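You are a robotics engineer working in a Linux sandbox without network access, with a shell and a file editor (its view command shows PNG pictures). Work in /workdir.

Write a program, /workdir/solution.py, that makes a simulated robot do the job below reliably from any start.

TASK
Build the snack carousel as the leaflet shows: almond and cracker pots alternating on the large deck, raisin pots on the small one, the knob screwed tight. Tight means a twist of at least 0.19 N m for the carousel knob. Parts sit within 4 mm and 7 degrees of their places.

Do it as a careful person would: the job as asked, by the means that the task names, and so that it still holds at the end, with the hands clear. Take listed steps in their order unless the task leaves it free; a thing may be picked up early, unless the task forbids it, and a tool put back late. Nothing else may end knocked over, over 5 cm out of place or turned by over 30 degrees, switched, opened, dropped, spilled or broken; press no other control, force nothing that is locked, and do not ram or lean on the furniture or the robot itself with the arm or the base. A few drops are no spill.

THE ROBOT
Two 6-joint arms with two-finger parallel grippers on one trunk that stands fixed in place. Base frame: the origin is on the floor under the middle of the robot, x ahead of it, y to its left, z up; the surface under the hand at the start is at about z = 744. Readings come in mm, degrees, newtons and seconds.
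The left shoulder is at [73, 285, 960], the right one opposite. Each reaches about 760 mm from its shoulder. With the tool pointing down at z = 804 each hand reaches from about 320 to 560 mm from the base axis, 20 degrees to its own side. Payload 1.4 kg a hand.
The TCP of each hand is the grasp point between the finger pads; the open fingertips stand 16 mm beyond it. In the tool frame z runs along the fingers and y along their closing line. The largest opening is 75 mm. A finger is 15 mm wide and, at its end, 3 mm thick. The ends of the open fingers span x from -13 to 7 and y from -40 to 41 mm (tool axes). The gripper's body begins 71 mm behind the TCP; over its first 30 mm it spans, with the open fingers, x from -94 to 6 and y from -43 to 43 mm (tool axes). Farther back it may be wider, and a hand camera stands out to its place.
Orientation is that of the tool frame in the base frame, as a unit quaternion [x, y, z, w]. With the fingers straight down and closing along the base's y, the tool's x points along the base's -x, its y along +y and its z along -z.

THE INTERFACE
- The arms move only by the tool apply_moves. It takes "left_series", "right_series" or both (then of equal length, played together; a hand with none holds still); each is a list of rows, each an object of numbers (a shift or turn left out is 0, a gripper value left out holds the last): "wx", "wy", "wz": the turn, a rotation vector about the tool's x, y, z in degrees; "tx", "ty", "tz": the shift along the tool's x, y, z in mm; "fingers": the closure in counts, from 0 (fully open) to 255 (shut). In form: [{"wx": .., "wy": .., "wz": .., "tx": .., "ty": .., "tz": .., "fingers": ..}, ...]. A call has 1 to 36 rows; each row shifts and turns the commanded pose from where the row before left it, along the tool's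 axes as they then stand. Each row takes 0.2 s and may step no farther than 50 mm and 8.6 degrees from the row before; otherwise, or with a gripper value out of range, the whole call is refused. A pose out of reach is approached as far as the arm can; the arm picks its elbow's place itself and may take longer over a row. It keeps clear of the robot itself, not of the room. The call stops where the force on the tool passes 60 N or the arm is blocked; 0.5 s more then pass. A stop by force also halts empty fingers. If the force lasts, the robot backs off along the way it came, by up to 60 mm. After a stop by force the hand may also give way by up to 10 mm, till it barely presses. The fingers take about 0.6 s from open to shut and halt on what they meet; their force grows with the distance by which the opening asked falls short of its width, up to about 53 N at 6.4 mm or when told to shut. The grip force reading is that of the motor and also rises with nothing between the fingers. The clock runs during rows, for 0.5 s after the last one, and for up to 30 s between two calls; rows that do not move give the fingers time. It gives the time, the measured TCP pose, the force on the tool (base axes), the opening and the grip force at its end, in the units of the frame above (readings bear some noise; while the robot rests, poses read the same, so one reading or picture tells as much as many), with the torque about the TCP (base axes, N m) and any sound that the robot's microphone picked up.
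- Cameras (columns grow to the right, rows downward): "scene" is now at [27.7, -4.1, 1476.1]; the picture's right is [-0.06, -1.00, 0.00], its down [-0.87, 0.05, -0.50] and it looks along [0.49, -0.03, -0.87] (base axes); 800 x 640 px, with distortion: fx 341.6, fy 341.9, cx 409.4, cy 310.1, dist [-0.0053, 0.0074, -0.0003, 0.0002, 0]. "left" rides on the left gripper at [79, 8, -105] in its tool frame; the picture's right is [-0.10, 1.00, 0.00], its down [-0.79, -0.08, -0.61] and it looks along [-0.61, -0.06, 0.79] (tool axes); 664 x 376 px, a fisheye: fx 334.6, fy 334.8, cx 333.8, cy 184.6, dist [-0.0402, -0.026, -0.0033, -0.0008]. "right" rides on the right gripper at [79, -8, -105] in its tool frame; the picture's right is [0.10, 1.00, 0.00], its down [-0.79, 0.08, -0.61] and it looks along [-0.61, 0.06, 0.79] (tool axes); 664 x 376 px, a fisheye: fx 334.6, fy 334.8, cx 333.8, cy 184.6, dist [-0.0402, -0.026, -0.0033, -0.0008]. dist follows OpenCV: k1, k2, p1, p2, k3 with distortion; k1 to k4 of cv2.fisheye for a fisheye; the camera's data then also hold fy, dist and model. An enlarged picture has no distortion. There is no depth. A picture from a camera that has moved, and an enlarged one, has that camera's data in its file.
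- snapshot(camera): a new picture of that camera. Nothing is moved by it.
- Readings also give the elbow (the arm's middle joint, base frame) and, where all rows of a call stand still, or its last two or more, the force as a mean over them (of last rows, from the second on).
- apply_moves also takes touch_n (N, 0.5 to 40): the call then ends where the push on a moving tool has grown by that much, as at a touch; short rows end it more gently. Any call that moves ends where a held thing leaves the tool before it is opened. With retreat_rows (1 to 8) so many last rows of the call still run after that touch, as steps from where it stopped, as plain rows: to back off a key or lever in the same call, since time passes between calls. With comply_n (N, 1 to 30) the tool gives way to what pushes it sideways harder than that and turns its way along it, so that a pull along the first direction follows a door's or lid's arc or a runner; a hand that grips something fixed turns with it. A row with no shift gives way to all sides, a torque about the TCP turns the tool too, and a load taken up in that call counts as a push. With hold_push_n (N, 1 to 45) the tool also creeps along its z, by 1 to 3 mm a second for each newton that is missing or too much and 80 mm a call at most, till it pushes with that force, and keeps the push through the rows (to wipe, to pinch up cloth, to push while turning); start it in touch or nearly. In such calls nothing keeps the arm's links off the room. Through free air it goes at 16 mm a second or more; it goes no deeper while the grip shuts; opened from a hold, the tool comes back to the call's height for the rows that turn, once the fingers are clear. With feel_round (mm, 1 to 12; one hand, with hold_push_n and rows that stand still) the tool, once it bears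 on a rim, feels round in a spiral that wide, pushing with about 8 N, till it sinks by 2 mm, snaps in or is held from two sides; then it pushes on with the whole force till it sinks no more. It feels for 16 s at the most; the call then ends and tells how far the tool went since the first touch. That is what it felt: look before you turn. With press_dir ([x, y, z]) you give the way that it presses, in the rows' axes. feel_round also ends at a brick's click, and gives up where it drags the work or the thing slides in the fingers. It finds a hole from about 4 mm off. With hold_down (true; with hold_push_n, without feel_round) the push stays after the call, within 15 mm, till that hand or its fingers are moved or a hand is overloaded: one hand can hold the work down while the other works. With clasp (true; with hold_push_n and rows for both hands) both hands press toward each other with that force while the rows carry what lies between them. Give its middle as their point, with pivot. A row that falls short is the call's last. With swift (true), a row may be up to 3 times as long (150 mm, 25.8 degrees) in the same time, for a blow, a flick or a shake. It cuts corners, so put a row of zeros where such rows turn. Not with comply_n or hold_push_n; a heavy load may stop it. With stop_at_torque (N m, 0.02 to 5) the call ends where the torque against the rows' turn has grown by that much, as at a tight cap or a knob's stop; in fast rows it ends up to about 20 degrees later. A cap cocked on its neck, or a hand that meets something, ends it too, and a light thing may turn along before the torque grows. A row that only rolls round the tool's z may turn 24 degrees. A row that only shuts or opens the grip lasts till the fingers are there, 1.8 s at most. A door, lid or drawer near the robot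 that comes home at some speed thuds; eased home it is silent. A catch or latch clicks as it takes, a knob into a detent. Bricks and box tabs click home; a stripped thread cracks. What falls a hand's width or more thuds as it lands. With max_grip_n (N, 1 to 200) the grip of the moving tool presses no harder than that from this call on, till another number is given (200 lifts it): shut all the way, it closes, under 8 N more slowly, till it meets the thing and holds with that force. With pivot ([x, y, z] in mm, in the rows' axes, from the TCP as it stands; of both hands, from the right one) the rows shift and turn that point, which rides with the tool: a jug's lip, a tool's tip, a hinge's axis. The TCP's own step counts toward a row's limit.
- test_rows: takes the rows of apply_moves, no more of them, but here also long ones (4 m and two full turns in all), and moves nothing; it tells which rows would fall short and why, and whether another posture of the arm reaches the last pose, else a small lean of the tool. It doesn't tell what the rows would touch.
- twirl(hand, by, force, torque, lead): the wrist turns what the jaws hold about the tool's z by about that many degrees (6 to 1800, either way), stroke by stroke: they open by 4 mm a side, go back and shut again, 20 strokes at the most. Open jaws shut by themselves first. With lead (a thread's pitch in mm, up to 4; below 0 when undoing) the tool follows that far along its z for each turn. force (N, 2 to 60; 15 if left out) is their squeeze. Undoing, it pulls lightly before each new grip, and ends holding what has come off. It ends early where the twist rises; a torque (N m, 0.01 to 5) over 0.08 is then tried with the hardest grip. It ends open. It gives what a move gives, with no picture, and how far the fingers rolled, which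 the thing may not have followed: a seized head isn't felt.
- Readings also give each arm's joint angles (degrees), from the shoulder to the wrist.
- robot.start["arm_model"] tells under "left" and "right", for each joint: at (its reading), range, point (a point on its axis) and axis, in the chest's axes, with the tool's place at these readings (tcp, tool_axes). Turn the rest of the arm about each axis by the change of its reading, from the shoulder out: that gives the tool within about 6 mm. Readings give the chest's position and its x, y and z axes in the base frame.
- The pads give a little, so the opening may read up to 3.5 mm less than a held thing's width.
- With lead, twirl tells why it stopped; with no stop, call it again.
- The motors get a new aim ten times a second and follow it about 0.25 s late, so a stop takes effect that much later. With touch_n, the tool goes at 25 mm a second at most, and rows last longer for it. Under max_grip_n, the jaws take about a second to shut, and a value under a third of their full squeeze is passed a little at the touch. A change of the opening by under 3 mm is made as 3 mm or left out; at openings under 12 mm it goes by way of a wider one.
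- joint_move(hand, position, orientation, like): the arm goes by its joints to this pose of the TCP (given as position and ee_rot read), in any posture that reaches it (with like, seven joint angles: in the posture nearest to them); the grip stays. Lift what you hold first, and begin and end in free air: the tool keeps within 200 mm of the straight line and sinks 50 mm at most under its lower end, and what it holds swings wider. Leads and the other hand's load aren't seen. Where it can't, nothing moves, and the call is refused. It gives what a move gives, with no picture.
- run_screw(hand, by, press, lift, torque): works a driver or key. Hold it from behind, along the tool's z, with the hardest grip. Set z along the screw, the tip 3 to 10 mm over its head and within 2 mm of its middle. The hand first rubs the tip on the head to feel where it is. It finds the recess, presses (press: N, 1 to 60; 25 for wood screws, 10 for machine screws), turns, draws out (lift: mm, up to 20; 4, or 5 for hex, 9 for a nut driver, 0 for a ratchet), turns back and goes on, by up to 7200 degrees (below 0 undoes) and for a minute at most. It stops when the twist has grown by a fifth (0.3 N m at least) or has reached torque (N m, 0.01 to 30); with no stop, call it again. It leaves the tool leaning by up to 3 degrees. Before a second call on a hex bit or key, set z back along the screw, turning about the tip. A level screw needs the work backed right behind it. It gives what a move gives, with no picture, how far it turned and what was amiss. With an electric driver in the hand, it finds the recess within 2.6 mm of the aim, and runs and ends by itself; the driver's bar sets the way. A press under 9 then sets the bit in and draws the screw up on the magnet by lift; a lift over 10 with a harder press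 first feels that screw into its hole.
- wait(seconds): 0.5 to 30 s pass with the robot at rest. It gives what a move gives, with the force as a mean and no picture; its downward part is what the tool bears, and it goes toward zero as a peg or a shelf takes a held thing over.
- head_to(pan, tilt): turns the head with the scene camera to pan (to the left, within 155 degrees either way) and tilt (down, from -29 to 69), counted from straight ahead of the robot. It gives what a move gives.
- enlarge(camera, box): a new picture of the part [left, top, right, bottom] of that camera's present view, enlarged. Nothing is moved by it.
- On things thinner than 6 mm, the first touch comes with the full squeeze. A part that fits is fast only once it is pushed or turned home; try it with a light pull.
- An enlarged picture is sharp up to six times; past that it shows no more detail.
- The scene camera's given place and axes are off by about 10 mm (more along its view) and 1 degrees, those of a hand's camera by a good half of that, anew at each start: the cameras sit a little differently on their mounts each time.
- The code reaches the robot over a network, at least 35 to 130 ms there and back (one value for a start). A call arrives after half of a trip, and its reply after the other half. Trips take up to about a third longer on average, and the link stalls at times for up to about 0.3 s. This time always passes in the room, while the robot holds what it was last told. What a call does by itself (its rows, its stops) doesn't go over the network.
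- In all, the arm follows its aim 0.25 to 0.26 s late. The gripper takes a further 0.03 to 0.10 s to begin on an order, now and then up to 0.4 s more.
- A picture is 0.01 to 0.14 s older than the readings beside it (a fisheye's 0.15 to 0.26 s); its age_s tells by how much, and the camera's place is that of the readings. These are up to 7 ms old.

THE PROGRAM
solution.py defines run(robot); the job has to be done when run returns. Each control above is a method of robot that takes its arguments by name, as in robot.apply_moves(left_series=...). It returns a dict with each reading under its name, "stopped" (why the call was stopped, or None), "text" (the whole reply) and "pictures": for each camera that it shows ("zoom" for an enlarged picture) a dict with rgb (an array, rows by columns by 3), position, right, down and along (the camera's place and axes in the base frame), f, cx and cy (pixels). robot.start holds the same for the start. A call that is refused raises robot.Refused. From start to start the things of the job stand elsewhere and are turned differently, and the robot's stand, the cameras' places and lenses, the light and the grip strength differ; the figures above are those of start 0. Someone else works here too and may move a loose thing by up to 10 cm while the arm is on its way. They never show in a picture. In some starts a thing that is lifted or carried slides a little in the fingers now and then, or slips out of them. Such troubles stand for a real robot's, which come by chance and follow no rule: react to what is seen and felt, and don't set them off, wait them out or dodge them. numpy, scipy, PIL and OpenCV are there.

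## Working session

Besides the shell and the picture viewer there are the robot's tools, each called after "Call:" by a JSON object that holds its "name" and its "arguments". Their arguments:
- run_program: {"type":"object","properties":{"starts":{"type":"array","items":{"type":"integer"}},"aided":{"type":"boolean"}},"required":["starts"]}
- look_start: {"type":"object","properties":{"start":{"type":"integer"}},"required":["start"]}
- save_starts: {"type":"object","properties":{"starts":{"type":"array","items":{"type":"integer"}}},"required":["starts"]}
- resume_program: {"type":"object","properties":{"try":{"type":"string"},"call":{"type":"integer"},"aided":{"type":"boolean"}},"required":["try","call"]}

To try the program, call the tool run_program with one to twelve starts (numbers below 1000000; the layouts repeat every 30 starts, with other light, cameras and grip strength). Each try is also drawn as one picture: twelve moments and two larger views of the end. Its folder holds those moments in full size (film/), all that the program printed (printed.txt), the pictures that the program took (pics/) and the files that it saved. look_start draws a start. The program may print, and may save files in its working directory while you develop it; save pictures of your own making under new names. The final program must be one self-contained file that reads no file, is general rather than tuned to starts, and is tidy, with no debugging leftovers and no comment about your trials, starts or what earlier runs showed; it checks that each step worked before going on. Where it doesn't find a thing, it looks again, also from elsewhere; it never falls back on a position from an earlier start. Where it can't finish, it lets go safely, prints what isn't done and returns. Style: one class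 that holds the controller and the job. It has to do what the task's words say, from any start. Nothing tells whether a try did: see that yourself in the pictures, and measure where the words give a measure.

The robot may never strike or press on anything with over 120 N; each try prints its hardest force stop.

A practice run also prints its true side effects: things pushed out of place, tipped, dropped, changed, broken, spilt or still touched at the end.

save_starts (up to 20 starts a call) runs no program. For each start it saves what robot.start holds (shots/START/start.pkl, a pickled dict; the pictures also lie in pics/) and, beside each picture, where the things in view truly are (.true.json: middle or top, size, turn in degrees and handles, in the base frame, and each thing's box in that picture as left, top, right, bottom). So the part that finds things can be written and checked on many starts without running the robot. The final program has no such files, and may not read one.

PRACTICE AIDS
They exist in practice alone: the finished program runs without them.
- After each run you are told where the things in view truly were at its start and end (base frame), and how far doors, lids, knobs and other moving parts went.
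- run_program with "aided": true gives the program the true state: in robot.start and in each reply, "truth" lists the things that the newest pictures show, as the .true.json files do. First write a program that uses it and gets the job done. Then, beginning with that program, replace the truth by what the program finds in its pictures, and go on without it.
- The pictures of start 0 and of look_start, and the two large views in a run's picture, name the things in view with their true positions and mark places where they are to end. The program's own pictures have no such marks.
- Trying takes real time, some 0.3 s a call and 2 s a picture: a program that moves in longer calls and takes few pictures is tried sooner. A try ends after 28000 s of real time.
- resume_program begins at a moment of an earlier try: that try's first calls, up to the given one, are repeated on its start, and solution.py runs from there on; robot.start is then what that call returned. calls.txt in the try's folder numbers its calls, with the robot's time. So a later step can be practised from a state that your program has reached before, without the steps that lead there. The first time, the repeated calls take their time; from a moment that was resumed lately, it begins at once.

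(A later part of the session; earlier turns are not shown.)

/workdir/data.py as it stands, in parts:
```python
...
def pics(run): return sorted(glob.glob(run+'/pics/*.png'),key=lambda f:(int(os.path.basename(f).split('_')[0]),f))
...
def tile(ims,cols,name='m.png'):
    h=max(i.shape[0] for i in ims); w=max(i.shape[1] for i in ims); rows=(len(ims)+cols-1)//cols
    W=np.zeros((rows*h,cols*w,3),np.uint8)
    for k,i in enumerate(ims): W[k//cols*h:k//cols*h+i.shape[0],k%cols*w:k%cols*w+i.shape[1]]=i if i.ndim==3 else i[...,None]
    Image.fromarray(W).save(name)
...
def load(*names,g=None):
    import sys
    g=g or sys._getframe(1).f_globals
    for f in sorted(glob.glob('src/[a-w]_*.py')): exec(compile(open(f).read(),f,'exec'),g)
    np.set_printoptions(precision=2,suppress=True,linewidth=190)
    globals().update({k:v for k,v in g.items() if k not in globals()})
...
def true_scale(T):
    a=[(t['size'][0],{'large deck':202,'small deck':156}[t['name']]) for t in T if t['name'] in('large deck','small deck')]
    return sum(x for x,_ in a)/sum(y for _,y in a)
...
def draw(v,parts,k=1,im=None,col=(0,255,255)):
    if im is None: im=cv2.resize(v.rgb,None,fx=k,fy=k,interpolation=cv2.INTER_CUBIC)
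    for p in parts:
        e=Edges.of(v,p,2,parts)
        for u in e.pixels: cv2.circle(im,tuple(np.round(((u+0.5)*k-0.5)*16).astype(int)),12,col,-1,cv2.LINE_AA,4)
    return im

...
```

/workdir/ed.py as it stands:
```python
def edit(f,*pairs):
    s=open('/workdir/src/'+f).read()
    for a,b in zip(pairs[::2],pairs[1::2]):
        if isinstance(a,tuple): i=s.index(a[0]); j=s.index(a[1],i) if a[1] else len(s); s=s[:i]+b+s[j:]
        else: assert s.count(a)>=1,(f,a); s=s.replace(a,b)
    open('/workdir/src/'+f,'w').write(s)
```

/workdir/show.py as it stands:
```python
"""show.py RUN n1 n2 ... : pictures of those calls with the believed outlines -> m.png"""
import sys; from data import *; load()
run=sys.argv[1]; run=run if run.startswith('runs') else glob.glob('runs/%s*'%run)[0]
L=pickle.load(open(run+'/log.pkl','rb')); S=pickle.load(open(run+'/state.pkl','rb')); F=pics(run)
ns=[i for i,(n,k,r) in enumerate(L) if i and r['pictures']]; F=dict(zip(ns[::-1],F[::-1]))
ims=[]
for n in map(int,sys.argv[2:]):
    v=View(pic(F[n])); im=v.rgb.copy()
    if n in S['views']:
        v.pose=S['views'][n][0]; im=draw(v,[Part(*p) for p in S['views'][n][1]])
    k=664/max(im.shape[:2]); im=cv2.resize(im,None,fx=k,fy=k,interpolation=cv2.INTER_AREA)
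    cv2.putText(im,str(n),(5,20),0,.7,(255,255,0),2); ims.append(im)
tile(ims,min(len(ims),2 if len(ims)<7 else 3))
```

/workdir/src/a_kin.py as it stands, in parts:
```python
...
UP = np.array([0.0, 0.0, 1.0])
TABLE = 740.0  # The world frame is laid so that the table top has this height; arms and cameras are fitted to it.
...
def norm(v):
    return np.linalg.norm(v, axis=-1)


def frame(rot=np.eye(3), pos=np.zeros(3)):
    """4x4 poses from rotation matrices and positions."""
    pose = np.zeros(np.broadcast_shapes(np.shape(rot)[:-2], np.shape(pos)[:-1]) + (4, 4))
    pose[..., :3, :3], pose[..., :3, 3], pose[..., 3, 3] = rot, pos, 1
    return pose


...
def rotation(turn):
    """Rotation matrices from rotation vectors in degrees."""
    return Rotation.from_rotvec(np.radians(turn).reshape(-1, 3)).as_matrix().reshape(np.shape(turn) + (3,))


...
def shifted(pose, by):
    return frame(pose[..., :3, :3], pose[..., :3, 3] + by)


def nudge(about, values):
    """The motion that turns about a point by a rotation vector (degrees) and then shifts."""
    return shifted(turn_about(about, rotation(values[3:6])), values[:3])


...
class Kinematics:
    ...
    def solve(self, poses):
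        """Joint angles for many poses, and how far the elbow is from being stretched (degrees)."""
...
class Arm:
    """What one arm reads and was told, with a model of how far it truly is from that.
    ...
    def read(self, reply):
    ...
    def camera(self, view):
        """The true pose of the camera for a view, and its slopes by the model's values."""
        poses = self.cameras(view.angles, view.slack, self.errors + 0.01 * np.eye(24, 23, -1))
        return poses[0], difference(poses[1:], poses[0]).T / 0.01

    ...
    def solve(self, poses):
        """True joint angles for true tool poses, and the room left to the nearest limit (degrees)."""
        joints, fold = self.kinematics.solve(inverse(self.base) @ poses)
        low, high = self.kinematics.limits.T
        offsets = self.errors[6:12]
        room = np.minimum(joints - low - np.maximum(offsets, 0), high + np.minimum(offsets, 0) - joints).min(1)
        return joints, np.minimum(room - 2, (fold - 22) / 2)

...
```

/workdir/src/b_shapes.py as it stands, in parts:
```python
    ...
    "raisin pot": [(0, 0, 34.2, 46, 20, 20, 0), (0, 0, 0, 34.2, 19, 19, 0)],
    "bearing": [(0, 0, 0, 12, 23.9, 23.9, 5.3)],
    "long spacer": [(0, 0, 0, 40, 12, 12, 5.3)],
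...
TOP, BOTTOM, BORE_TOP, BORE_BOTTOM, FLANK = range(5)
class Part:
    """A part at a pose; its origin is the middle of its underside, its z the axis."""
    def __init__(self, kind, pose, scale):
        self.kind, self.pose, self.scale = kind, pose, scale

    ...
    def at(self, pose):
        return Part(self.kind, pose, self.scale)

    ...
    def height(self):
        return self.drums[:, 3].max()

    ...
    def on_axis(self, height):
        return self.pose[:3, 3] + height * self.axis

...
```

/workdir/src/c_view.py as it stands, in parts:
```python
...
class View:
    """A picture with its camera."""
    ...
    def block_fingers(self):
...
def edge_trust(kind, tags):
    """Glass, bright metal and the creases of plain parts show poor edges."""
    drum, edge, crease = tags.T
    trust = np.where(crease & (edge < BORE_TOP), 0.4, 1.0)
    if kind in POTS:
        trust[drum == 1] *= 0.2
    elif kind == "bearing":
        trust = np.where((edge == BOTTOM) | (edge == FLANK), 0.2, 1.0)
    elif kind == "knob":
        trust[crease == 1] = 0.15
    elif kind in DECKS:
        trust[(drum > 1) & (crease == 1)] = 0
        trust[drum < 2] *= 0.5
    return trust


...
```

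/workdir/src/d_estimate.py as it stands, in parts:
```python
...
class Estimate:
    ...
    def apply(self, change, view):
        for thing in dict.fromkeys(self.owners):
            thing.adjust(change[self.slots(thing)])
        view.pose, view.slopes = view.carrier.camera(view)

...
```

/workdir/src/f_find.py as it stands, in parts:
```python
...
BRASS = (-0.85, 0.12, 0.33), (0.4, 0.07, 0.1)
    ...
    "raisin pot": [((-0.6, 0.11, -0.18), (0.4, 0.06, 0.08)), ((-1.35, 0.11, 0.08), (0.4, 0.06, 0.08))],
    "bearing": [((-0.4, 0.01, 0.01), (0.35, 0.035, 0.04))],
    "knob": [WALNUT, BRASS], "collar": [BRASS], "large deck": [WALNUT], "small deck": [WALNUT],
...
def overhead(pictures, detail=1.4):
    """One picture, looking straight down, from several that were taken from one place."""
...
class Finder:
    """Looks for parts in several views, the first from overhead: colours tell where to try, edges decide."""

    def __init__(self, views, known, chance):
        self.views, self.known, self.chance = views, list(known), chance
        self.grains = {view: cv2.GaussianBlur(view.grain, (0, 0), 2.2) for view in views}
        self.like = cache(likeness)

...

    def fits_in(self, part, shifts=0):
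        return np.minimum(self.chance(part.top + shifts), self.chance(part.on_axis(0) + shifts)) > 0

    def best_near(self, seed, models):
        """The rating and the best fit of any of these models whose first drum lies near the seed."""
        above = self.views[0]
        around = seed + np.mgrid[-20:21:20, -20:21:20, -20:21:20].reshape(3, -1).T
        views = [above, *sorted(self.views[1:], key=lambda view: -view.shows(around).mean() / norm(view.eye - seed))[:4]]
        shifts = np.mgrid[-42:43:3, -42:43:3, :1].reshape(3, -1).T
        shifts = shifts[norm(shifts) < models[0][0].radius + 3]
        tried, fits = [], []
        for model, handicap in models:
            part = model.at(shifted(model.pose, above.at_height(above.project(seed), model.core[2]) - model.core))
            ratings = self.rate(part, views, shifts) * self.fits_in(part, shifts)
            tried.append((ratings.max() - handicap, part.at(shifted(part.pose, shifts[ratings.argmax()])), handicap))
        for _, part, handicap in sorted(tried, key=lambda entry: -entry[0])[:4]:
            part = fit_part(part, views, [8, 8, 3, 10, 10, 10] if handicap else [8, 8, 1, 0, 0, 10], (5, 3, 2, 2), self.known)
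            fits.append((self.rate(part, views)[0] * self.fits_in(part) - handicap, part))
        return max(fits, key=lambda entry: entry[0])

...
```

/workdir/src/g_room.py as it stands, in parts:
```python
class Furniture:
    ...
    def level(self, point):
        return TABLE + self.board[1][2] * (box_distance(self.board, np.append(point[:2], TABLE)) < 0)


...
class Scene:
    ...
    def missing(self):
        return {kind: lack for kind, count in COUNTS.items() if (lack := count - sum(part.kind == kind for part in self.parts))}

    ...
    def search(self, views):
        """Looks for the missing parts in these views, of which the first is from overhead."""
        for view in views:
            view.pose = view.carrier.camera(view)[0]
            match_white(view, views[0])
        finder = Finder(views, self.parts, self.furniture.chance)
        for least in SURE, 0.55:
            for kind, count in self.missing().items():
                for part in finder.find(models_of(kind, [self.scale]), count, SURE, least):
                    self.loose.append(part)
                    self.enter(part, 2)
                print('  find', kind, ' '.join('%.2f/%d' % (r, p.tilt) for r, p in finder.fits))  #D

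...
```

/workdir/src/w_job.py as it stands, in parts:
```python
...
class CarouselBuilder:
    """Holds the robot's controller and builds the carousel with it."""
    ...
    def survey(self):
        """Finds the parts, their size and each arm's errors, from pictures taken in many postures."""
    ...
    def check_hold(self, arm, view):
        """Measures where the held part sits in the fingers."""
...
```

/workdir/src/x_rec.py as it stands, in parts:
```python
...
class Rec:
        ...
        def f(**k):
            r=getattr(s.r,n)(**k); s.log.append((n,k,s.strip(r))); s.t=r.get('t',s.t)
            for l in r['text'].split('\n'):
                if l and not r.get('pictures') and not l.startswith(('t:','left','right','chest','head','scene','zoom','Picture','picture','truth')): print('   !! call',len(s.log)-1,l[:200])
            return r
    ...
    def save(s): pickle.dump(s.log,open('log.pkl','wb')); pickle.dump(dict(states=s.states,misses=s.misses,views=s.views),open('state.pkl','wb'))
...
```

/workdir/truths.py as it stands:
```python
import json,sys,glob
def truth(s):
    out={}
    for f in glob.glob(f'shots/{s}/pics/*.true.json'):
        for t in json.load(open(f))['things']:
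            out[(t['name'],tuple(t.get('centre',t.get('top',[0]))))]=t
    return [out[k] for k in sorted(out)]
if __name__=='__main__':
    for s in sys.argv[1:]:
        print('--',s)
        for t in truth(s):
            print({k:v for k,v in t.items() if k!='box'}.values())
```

View /workdir/m.png

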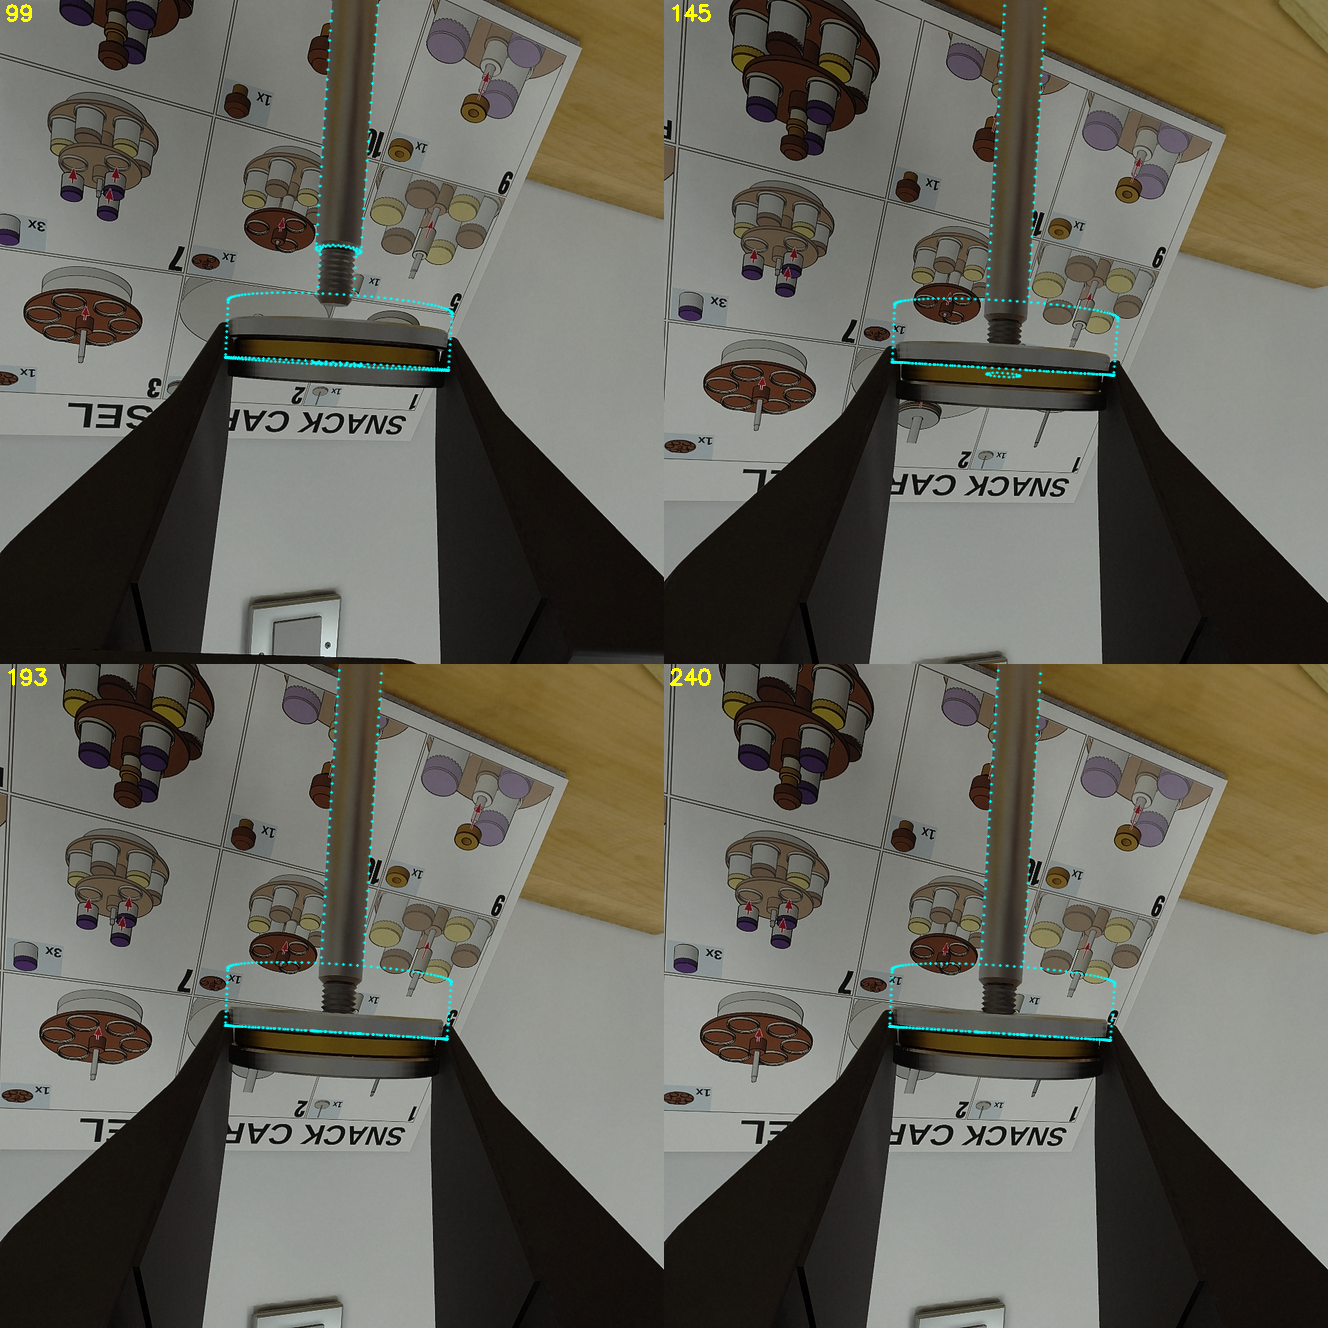

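```bash
cd /workdir && cat > t.py <<'E'
from data import *; load()
run='runs/015_start19'
S=pickle.load(open(run+'/state.pkl','rb')); L=pickle.load(open(run+'/log.pkl','rb'))
M=np.array(S['misses'],float); f=M[M[:,0]==0]
for name,m in(('1row',f[f[:,1]==1]),('short',f[(f[:,1]>1)&(f[:,1]<9)]),('long',f[f[:,1]>=9])):
    print(name,len(m),np.median(m[:,2:],0),1.48*np.median(np.abs(m[:,2:]-np.median(m[:,2:],0)),0))
F=pickle.load(open('feet.pkl','rb')); print(F[19])
T=truth(19); print(true_scale(T))
for c in(62,284):
    st=S['states'][c]; print(st['scale'],[ (p[0],Part(*p).middle) for p in st['stack']]); print(st['arms'][1]['errors'])
st=S['states'][62]
for p in st['loose']:
    p=Part(*p); t=min(T,key=lambda t:norm(np.array(t['centre'])-p.middle)); print(p.kind,t['name'],p.middle,p.middle-t['centre'])
for i in range(63,71): print(i,L[i][0],L[i][2]['right_position'],L[i][2]['right_width'],L[i][2]['right_grip_force'],L[i][2]['right_ft_force'])
E
python3 t.py
```

```text
1row 108 [ 1.12  0.64  1.84  0.21 -0.35 -0.01] [0.98 0.9  0.65 0.24 0.21 0.13]
short 47 [ 0.07  0.47  0.79  0.15 -0.11  0.04] [1.96 1.35 2.41 0.42 0.64 0.15]
long 26 [-0.31  0.07 -0.11 -0.04 -0.    0.01] [0.77 0.79 1.13 0.29 0.25 0.16]
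[[  1.     0.    -0.   463.13]
 [ -0.     1.     0.   -17.24]
 [  0.    -0.     1.   740.  ]
 [  0.     0.     0.     1.  ]]
1.0698324022346368
1.0741155387711563 [('foot', array([466.18, -22.75, 839.18]))]
[-16.28  -2.16  12.26   0.24  -0.29   0.07  -0.32   0.96   0.17  -5.47   0.9   -0.82  -0.02   0.1   -0.04   0.28  -0.08   1.16   0.03  -1.09   0.13  -0.29  -0.02]
1.0723174749691415 [('foot', array([466.5 , -26.39, 839.12]))]
[-14.04  -4.12  10.45   0.22  -0.29   0.06  -0.28   0.64  -0.3   -5.47   0.68  -0.84  -0.     0.15   0.04   0.45  -0.12   0.68   0.08  -0.78   0.16  -0.28  -0.03]
large deck large deck [357.05 246.31 770.  ] [ 5.05 -3.69  5.  ]
small deck small deck [426.56 457.41 767.88] [ 5.56 -4.59  4.88]
raisin pot raisin pot [ 493.31 -363.64  773.13] [ 2.31 -7.64  4.13]
raisin pot raisin pot [ 455.72 -499.28  773.39] [ 0.72 -8.28  4.39]
raisin pot raisin pot [ 623.01 -522.97  774.33] [ 1.01 -8.97  5.33]
cracker pot cracker pot [ 465.91 -197.74  780.25] [ 2.91 -6.74  3.25]
cracker pot cracker pot [ 582.76 -263.07  780.6 ] [ 3.76 -8.07  3.6 ]
cracker pot cracker pot [ 594.2  -331.5   780.65] [ 3.2  -8.5   3.65]
almond pot almond pot [ 390.06 -392.35  780.49] [ 2.06 -7.35  3.49]
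almond pot almond pot [ 590.6  -439.46  772.24] [  9.6  -14.46  -4.76]
almond pot almond pot [ 505.8  -290.42  772.24] [  8.8  -10.42  -4.76]
bearing thrust bearing [ 389.42 -210.49  754.35] [ 2.42 -6.49  3.35]
long spacer long spacer [ 403.1  -293.49  770.16] [ 2.1  -6.49  4.16]
short spacer short spacer [ 517.77 -157.07  759.17] [ 2.77 -6.07  5.17]
knob carousel knob [ 555.74 -500.13  771.12] [ 1.74 -9.13  5.12]
collar brass collar [ 476.5  -434.73  754.65] [ 1.5  -7.73  4.65]
63 apply_moves [386.7, -207.0, 800.1] 63.0 0.1 [0.2, 1.0, 0.2]
64 wait [386.5, -206.7, 800.1] 63.0 0.1 [-0.4, -0.3, 0.2]Traceback (most recent call last):
  File "/workdir/t.py", line 14, in <module>
    for i in range(63,71): print(i,L[i][0],L[i][2]['right_position'],L[i][2]['right_width'],L[i][2]['right_grip_force'],L[i][2]['right_ft_force'])
                                           ~~~~~~~^^^^^^^^^^^^^^^^^^
KeyError: 'right_position'
```

```bash
cd /workdir && python3 -c "
from PIL import Image
im=Image.open('runs/015_start19/pics/121_zoom.png'); print(im.size); s=im.size[0]/664
im.crop((int(200*s),int(220*s),int(480*s),int(410*s))).resize((1120,760),Image.BICUBIC).point(lambda v:min(255,int(v*1.7))).save('m.png')"
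```

```text
(664, 664)
```

View /workdir/m.png

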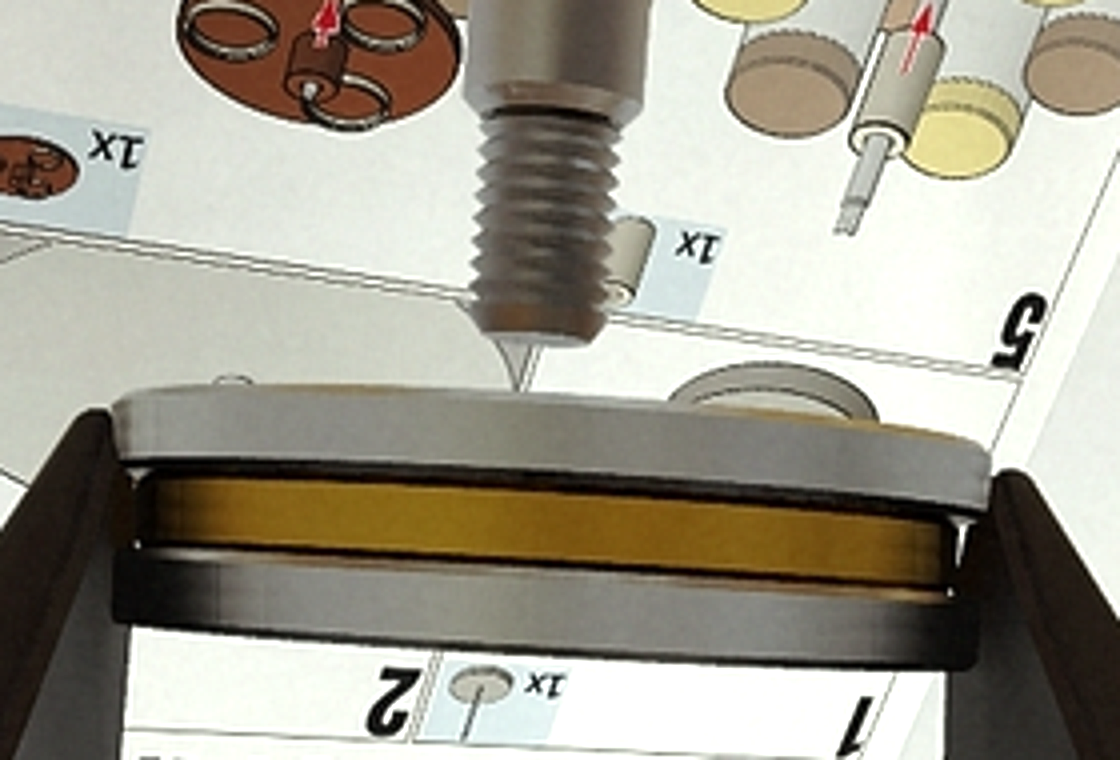

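```bash
cd /workdir && cat > t.py <<'E'
from ed import edit
edit('b_shapes.py','''"bearing": [(0, 0, 0, 12, 23.9, 23.9, 5.3)],''','''"bearing": [(0, 0, 8.4, 12, 23.9, 23.9, 5.3), (0, 0, 0, 3.6, 23.9, 23.9, 5.3), (0, 0, 3.9, 8.1, 22.5, 22.5, 5.3)],''')
edit('c_view.py','''np.where((edge == BOTTOM) | (edge == FLANK), 0.2, 1.0)''','''np.where((drum == 0) & np.isin(edge, (TOP, BORE_TOP)), 1.0, 0.5 * (drum < 2))''')
edit('f_find.py','''(0.35, 0.035, 0.04))],''','''(0.35, 0.035, 0.04)), BRASS],''',
'''    def __init__(self, views, known, chance):
        self.views, self.known, self.chance = views, list(known), chance
''','''    def __init__(self, views, known, chance, level=None):
        self.views, self.known, self.chance, self.level = views, list(known), chance, level
''',
('    def fits_in','    def best_near'),'''    def fits_in(self, part, shifts=0):
        """How readily the part is believed to be there, and at that height."""
        chance = np.minimum(self.chance(part.top + shifts), self.chance(part.on_axis(0) + shifts)) > 0
        return chance * (1 - 0.2 * (abs(self.level(part.middle + shifts) - part.lowest) > 5)
                         if self.level and abs((part.tilt + 45) % 90 - 45) < 5 else 1)

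''')
edit('g_room.py','''np.append(point[:2], TABLE)) < 0)''','''point * [1, 1, 0] + TABLE * UP) < 0)''','''Finder(views, self.parts, self.furniture.chance)''','''Finder(views, self.parts, self.furniture.chance, self.furniture.level)''')
E
python3 t.py; cat > findtest.py <<'E'
"""findtest.py RUN... : replays the survey of recorded runs"""
import sys,time; from data import *; load()
def recorded(run,upto=None):
    L=pickle.load(open(run+'/log.pkl','rb')); F=pics(run)[3:]; st=dict(L[0][2]); st['pictures']={c:pic(run+f'/pics/000_{c}.png') for c in('left','right','scene')}
    class R: start=st
    x=CarouselBuilder(R); V={'scene':[],'left':[],'right':[]}; i=0
    for n,(name,k,r) in list(enumerate(L))[1:upto]:
        for a in x.arms:
            if a.side+'_position' in r: a.read(r)
        if r['pictures']:
            c=k['camera']; p=pic(F[i]); i+=1
            if c!='scene': a=getattr(x,c); p=View(p,a); p.pose=a.camera(p)[0]; p.block_fingers(); p.n=n
            V[c].append(p)
    return x,V
def compare(S,s):
    T=truth(s%30); out=[]
    P=[(p,min([t for t in T if KIND.get(t['name'],t['name'])==p.kind] or T,key=lambda t:norm(np.array(t['centre'])-p.middle))) for p in S.loose]
    A=np.array([p.middle for p,t in P]); B=np.array([t['centre'] for p,t in P]); w=np.ones(len(A))
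    for _ in range(6):
        a,b=np.average(A,0,w),np.average(B,0,w); R=Rotation.align_vectors(A-a,B-b,w)[0]; D=A-a-R.apply(B-b); w=1/(1+norm(D)**2/4)**2
    return 'med %.1f '%np.median(norm(D))+' '.join('%s%s/%d(%d)'%(p.kind,d.round(),p.tilt,t['tilt']) for (p,t),d in zip(P,D) if norm(d)>3 or min(abs(p.tilt-t['tilt']),abs(180-p.tilt-t['tilt']))>5)+' missing %s'%S.missing()
if __name__=='__main__':
  for run in [r for a in sys.argv[1:] for r in sorted(glob.glob('runs/'+a))]:
    end=min(pickle.load(open(run+'/state.pkl','rb'))['states'] or [10**6]); x,V=recorded(run,end+1); t=time.time(); W=dict(V)
    x.call=lambda*a,**k:0; x.clear_view=x.look_again=lambda:0; x.overhead_view=lambda:overhead(V['scene'][:3]); x.tour=lambda arm,*a,**k:W.pop(arm.side,[])
    x.survey(); s=int(run.split('start')[1])
    print(run,'%.0fs scale %.4f (%.4f)'%(time.time()-t,x.scene.scale,true_scale(truth(s%30))),compare(x.scene,s))
    for a in x.arms: print(a.errors)
E
export OMP_NUM_THREADS=1 OPENBLAS_NUM_THREADS=1; python3 findtest.py '015*'
```

```text
calib 7 8 1.068413404328221
calib 11 19 1.0711131943524423
  find raisin pot 1.05/0 1.21/0 1.18/0
  find cracker pot 1.11/0 1.09/0 1.09/0
  find almond pot 1.11/0 1.04/0 0.94/0
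  find bearing 0.98/0
  find long spacer 0.42/96 0.95/0
  find short spacer 0.95/0
  find knob 1.00/0
  find collar 1.10/0
runs/015_start19 25s scale 1.0727 (1.0698) med 1.1  missing {}
[12.25 -0.14  1.73  0.18 -0.65  0.24 -0.36  0.05  0.77  1.27 -2.83  1.96  0.03 -0.09  0.51  0.57 -0.17  0.76  0.1  -1.22  0.01 -0.23 -0.03]
[-16.05  -2.26  11.98   0.25  -0.28   0.07  -0.33   0.81   0.24  -5.32   0.95  -0.76  -0.02   0.08   0.01   0.38  -0.07   1.06   0.13  -0.84   0.17  -0.27  -0.04]
```

```bash
cd /workdir && cat > t.py <<'E'
from findtest import *
run='runs/015_start19'
x,V=recorded(run); S=pickle.load(open(run+'/state.pkl','rb')); st=S['states'][140]
a=x.right; a.mount=st['arms'][1]['mount']; a.errors=st['arms'][1]['errors']
class Sc: scale=st['scale']
x.scene=Sc; rng=np.random.default_rng(0); H=Part(*st['arms'][1]['held']); H.pose=shifted(H.pose,[-3.2,0,-2.4]); ims=[]
for v in V['right'][-4:]:
    v.block_fingers()
    for k in range(5):
        a.held=H.at(nudge(H.middle,rng.normal(size=6)*[1.5,0.2,1.5,0.3,3,0.3]*(k>0))@H.pose); ok=x.check_hold(a,v); print(v.n,ok,a.held.middle,a.held.axis*57.3)
        if k==0: v.pose=a.lens; ims.append(draw(v,[a.held])[200:450])
tile(ims,2)
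E
python3 t.py
```

```text
99 True [ 0.12 -0.15 14.86] [-47.73   0.42 -31.71]
99 True [-0.08  0.08 13.2 ] [-46.11   0.19 -34.01]
99 True [-0.46 -0.13 14.59] [-46.85   0.34 -32.99]
99 True [-0.24  0.09 13.42] [-46.11   0.25 -34.02]
99 True [-0.13 -0.05 13.26] [-46.11   0.22 -34.01]
145 True [-0.67 -0.1  15.62] [-47.81   0.31 -31.58]
145 True [-0.82 -0.07 13.65] [-46.02   0.25 -34.14]
145 True [ 0.14  0.09 15.37] [-48.52   0.29 -30.48]
145 True [-0.26  0.17 12.89] [-46.03   0.16 -34.13]
145 True [-0.94  0.04 13.79] [-46.02   0.32 -34.13]
193 True [-0.37 -0.03 15.42] [-49.2    0.33 -29.37]
193 True [0.47 0.2  9.98] [-45.67  -0.32 -34.6 ]
193 True [-0.25 -0.18 10.96] [-45.63  -0.15 -34.66]
193 True [ 0.04  0.35 10.5 ] [-45.68   0.23 -34.6 ]
193 True [-1.27  0.07 12.23] [-45.69   0.06 -34.58]
240 True [-0.12 -0.02 15.15] [-49.48   0.33 -28.9 ]
240 True [ 0.71 -0.14 12.1 ] [-47.94   0.13 -31.38]
240 True [-0.22 -0.23 15.35] [-49.5    0.24 -28.87]
240 True [ 0.05  0.03 11.97] [-47.04   0.16 -32.72]
240 True [ 0.31 -0.19 12.78] [-47.95   0.22 -31.37]
```

View /workdir/m.png

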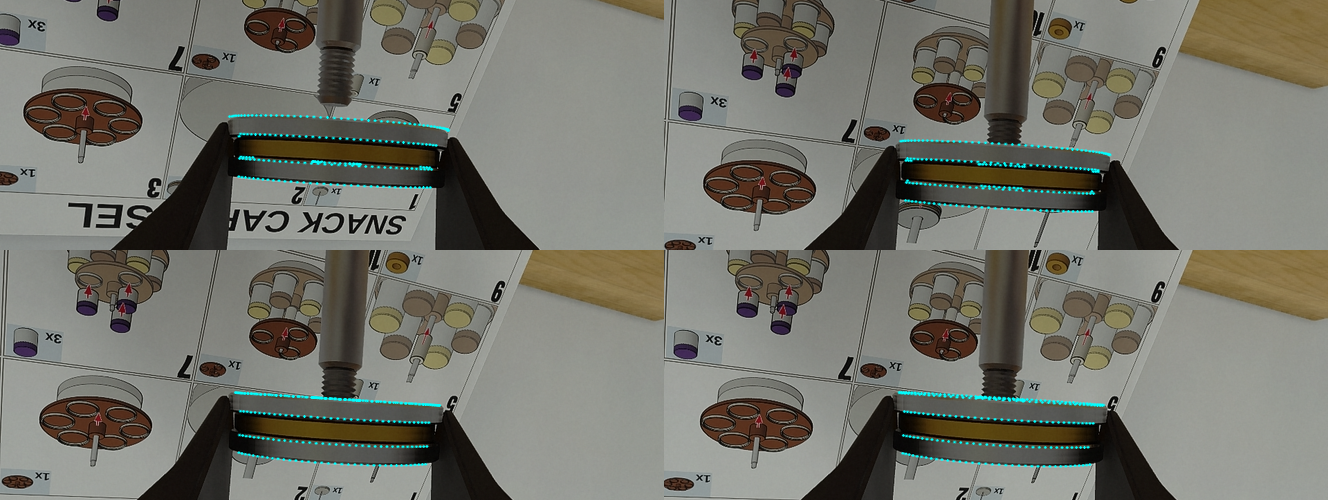

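```bash
cd /workdir && cat > cmdlog.py <<'E'
from data import *; load()
def commanded(run):
    """per apply_moves call: index, side, rows, commanded joints (all rows), read joints, commanded pose, reading"""
    L=pickle.load(open(run+'/log.pkl','rb')); st=dict(pickle.load(open('shots/0/start.pkl','rb'))); st.update({k:v for k,v in L[0][2].items() if k!='pictures'})
    A={h:Arm(h,st) for h in('left','right')}; out=[]
    for i,(n,k,r) in list(enumerate(L))[1:]:
        for h,a in A.items():
            if h+'_position' in r: a.read(r)
            if h+'_series' in k:
                P=[a.command]
                for row in k[h+'_series']: P.append(P[-1]@frame(rotation([row[x] for x in('wx','wy','wz')]),[row[x] for x in('tx','ty','tz')]))
                odd=bool(r['stopped'] or 'hold_push_n' in k); a.command=a.reading if odd else P[-1]
                out.append(dict(i=i,side=h,n=len(P)-1,odd=odd,qc=a.kinematics.solve(np.array(P))[0],q=a.kinematics.solve(a.reading[None])[0][0],C=P[-1],C0=P[0],R=a.reading,F=a.force,T=a.torque,K=a.kinematics,w=a.width))
    return out
E
cat > t.py <<'E'
from cmdlog import *
for d in commanded('runs/015_start19'):
    if 60<d['i']<112 and d['side']=='right': print(d['i'],d['n'],(d['C']-d['C0'])[:3,3].round(1),'err',(d['R']-d['C'])[:3,3].round(1),'dq',d['q']-d['qc'][-1],d['F'])
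E
python3 t.py
```

```text
63 24 [ -12.8 -238.1 -115.5] err [ 0.6 -0.2  2. ] dq [ 0.09 -0.26  0.01  0.09  0.36  0.09] [0.2 1.  0.2]
66 4 [ -0.2  -3.6 -18.3] err [0.1 0.9 2.7] dq [ 0.28 -0.25 -0.19  0.45  0.38  0.41] [ 1.1 -0.3  1.5]
67 6 [  0.9  -2.5 -22.6] err [0.6 1.3 2.5] dq [ 0.1  -0.38 -0.13  0.26 -0.08  0.29] [0.1 0.3 0.4]
68 7 [0. 0. 0.] err [0.2 0.8 2.5] dq [ 0.11 -0.31 -0.17  0.44  0.02  0.24] [-0.1  0.3  1.9]
69 5 [ 1.9  1.4 34.1] err [-4.  -0.5 -5. ] dq [ 0.07  0.38  0.72 -0.54 -0.42 -0.11] [-1.  -0.3 -2. ]
70 18 [ 74.2 182.5 173. ] err [ -68.7 -174.4 -103.3] dq [-13.62 -14.98  49.35 -24.89   0.3   37.78] [ 2.7  1.6 -0.4]
71 3 [0. 0. 0.] err [-0.4 -0.5 -0.5] dq [-0.08  0.11 -0.04  0.09 -0.07  0.19] [-0.3 -0.8 -1.1]
72 4 [-0.3  0.9 21.6] err [-0.9 -1.5 -3.2] dq [-0.09  0.62 -0.01  0.14  0.14  0.08] [ 0.4 -0.3 -0.8]
73 20 [-199.7 -129.3  271.3] err [ 1.   0.2 -0.8] dq [ 1.5   0.05  0.24 -0.23  1.43  1.34] [ 0.4  1.7 -0.3]
77 22 [ 251.4   96.5 -257.4] err [ 0.4 -1.2  1.7] dq [-0.36 -0.36 -0.06  0.12 -0.44 -0.07] [0.6 0.  0.1]
80 12 [   0.7 -206.7  -11.7] err [-1.4 -0.3  1.9] dq [ 0.1  -0.29  0.25  0.2   0.47  0.03] [-5.3  0.9 -0.5]
83 9 [-96.4 207.5  24.7] err [ 0.3 -1.3 -1. ] dq [-0.21  0.53 -0.38  0.34  0.12  0.07] [ 4.6  0.8 -0.1]
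86 14 [ 51.9  89.2 -41.5] err [-0.6  0.  -1.3] dq [ 0.22  0.25 -0.25  0.36  0.47  0.  ] [ 1.7 -0.1 -0.3]
89 13 [-28.6 -56.5 -83.6] err [-1.  -0.3  0.8] dq [-0.05 -0.32 -0.05  0.74 -0.23  0.43] [-1.2 -2.7  1.9]
92 4 [  2.9  -0.8 -15.4] err [-1.4  0.   1. ] dq [-0.   -0.39 -0.22  1.31 -0.33  0.57] [-1.9 -1.   1.8]
93 6 [  5.5  -3.8 -21.8] err [-1.   0.   2.2] dq [ 0.13 -0.53 -0.07  1.07  0.11  0.47] [-1.   0.8  1.2]
94 7 [0. 0. 0.] err [-0.1  0.6  2.2] dq [ 0.15 -0.46 -0.02  0.59  0.16  0.47] [0.  0.5 0.7]
95 5 [ 3.1  2.4 34.1] err [-5.4 -1.8 -5.1] dq [-0.1   0.4   0.27  0.8  -0.87  0.28] [-0.8  0.4 -3.6]
96 19 [ 75.6 176.4 167.7] err [-5.  -3.9 -7.8] dq [-0.06  0.33 -0.02  1.95  0.04  0.33] [ 1.4  1.  -0.2]
97 2 [3.5 0.9 1.5] err [ -6.2  -4.  -10.4] dq [0.06 0.5  0.03 2.2  0.14 0.25] [ 1.2  0.6 -1.8]
100 3 [3.6 0.6 1.7] err [ -7.1  -4.2 -11.9] dq [0.19 0.5  0.25 2.15 0.4  0.14] [-0.9 -0.9 -1.3]
101 1 [ 0.8 -0.2  2.8] err [ -6.1  -3.6 -13.7] dq [ 0.04  0.78  0.4   1.6  -0.06  0.04] [ 2.4  3.2 -1.2]
102 6 [ -1.4   1.5 -14.7] err [-3.8 -3.3 -6.2] dq [-0.09  0.25 -0.09  1.67 -0.11 -0.17] [0.6 0.5 0.3]
103 3 [2.5 1.7 0.6] err [-4.9 -4.4 -6.9] dq [-0.07  0.07  0.2   1.73  0.06 -0.07] [-0.5 -0.4  0.1]
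104 1 [-0.6 -2.1 -4.7] err [-2.7 -1.8 -2.4] dq [-0.01 -0.04 -0.07  1.12 -0.01  0.13] [-0.7  0.2 -0.1]
105 1 [-1.8 -1.4 -3.4] err [-0.7 -0.7  0.8] dq [-0.   -0.15 -0.19  0.61  0.09  0.11] [-2.3 -0.1 -0.4]
106 1 [-1.2 -1.4 -2.9] err [0.9 0.3 3.8] dq [-0.01 -0.25 -0.4   0.36  0.08  0.07] [0.9 0.9 1. ]
107 1 [-1.9 -0.6 -2.9] err [2.6 1.4 6.4] dq [-0.05 -0.34 -0.47 -0.14  0.    0.07] [-0.7  0.5  0.8]
108 8 [ -1.3  -0.8 -13.9] err [ 9.1  5.4 18.9] dq [-0.19 -1.03 -0.72 -1.98 -0.32 -0.04] [-0.6  0.2  2.5]
109 4 [ 0.2  1.3 18. ] err [3.2 1.4 2.2] dq [-0.    0.11 -0.04 -1.02  0.26  0.14] [-1.3 -1.2 -0.6]
110 1 [-2.9  0.3 -7.7] err [5.4 1.7 9.9] dq [-0.09 -0.54 -0.42 -0.95  0.39  0.27] [-0.9 -0.1  1.5]
111 1 [-1.5 -2.9 -3.9] err [ 7.9  3.4 13.5] dq [-0.19 -0.66 -0.55 -1.63  0.07  0.17] [-0.1  1.   2.6]
```

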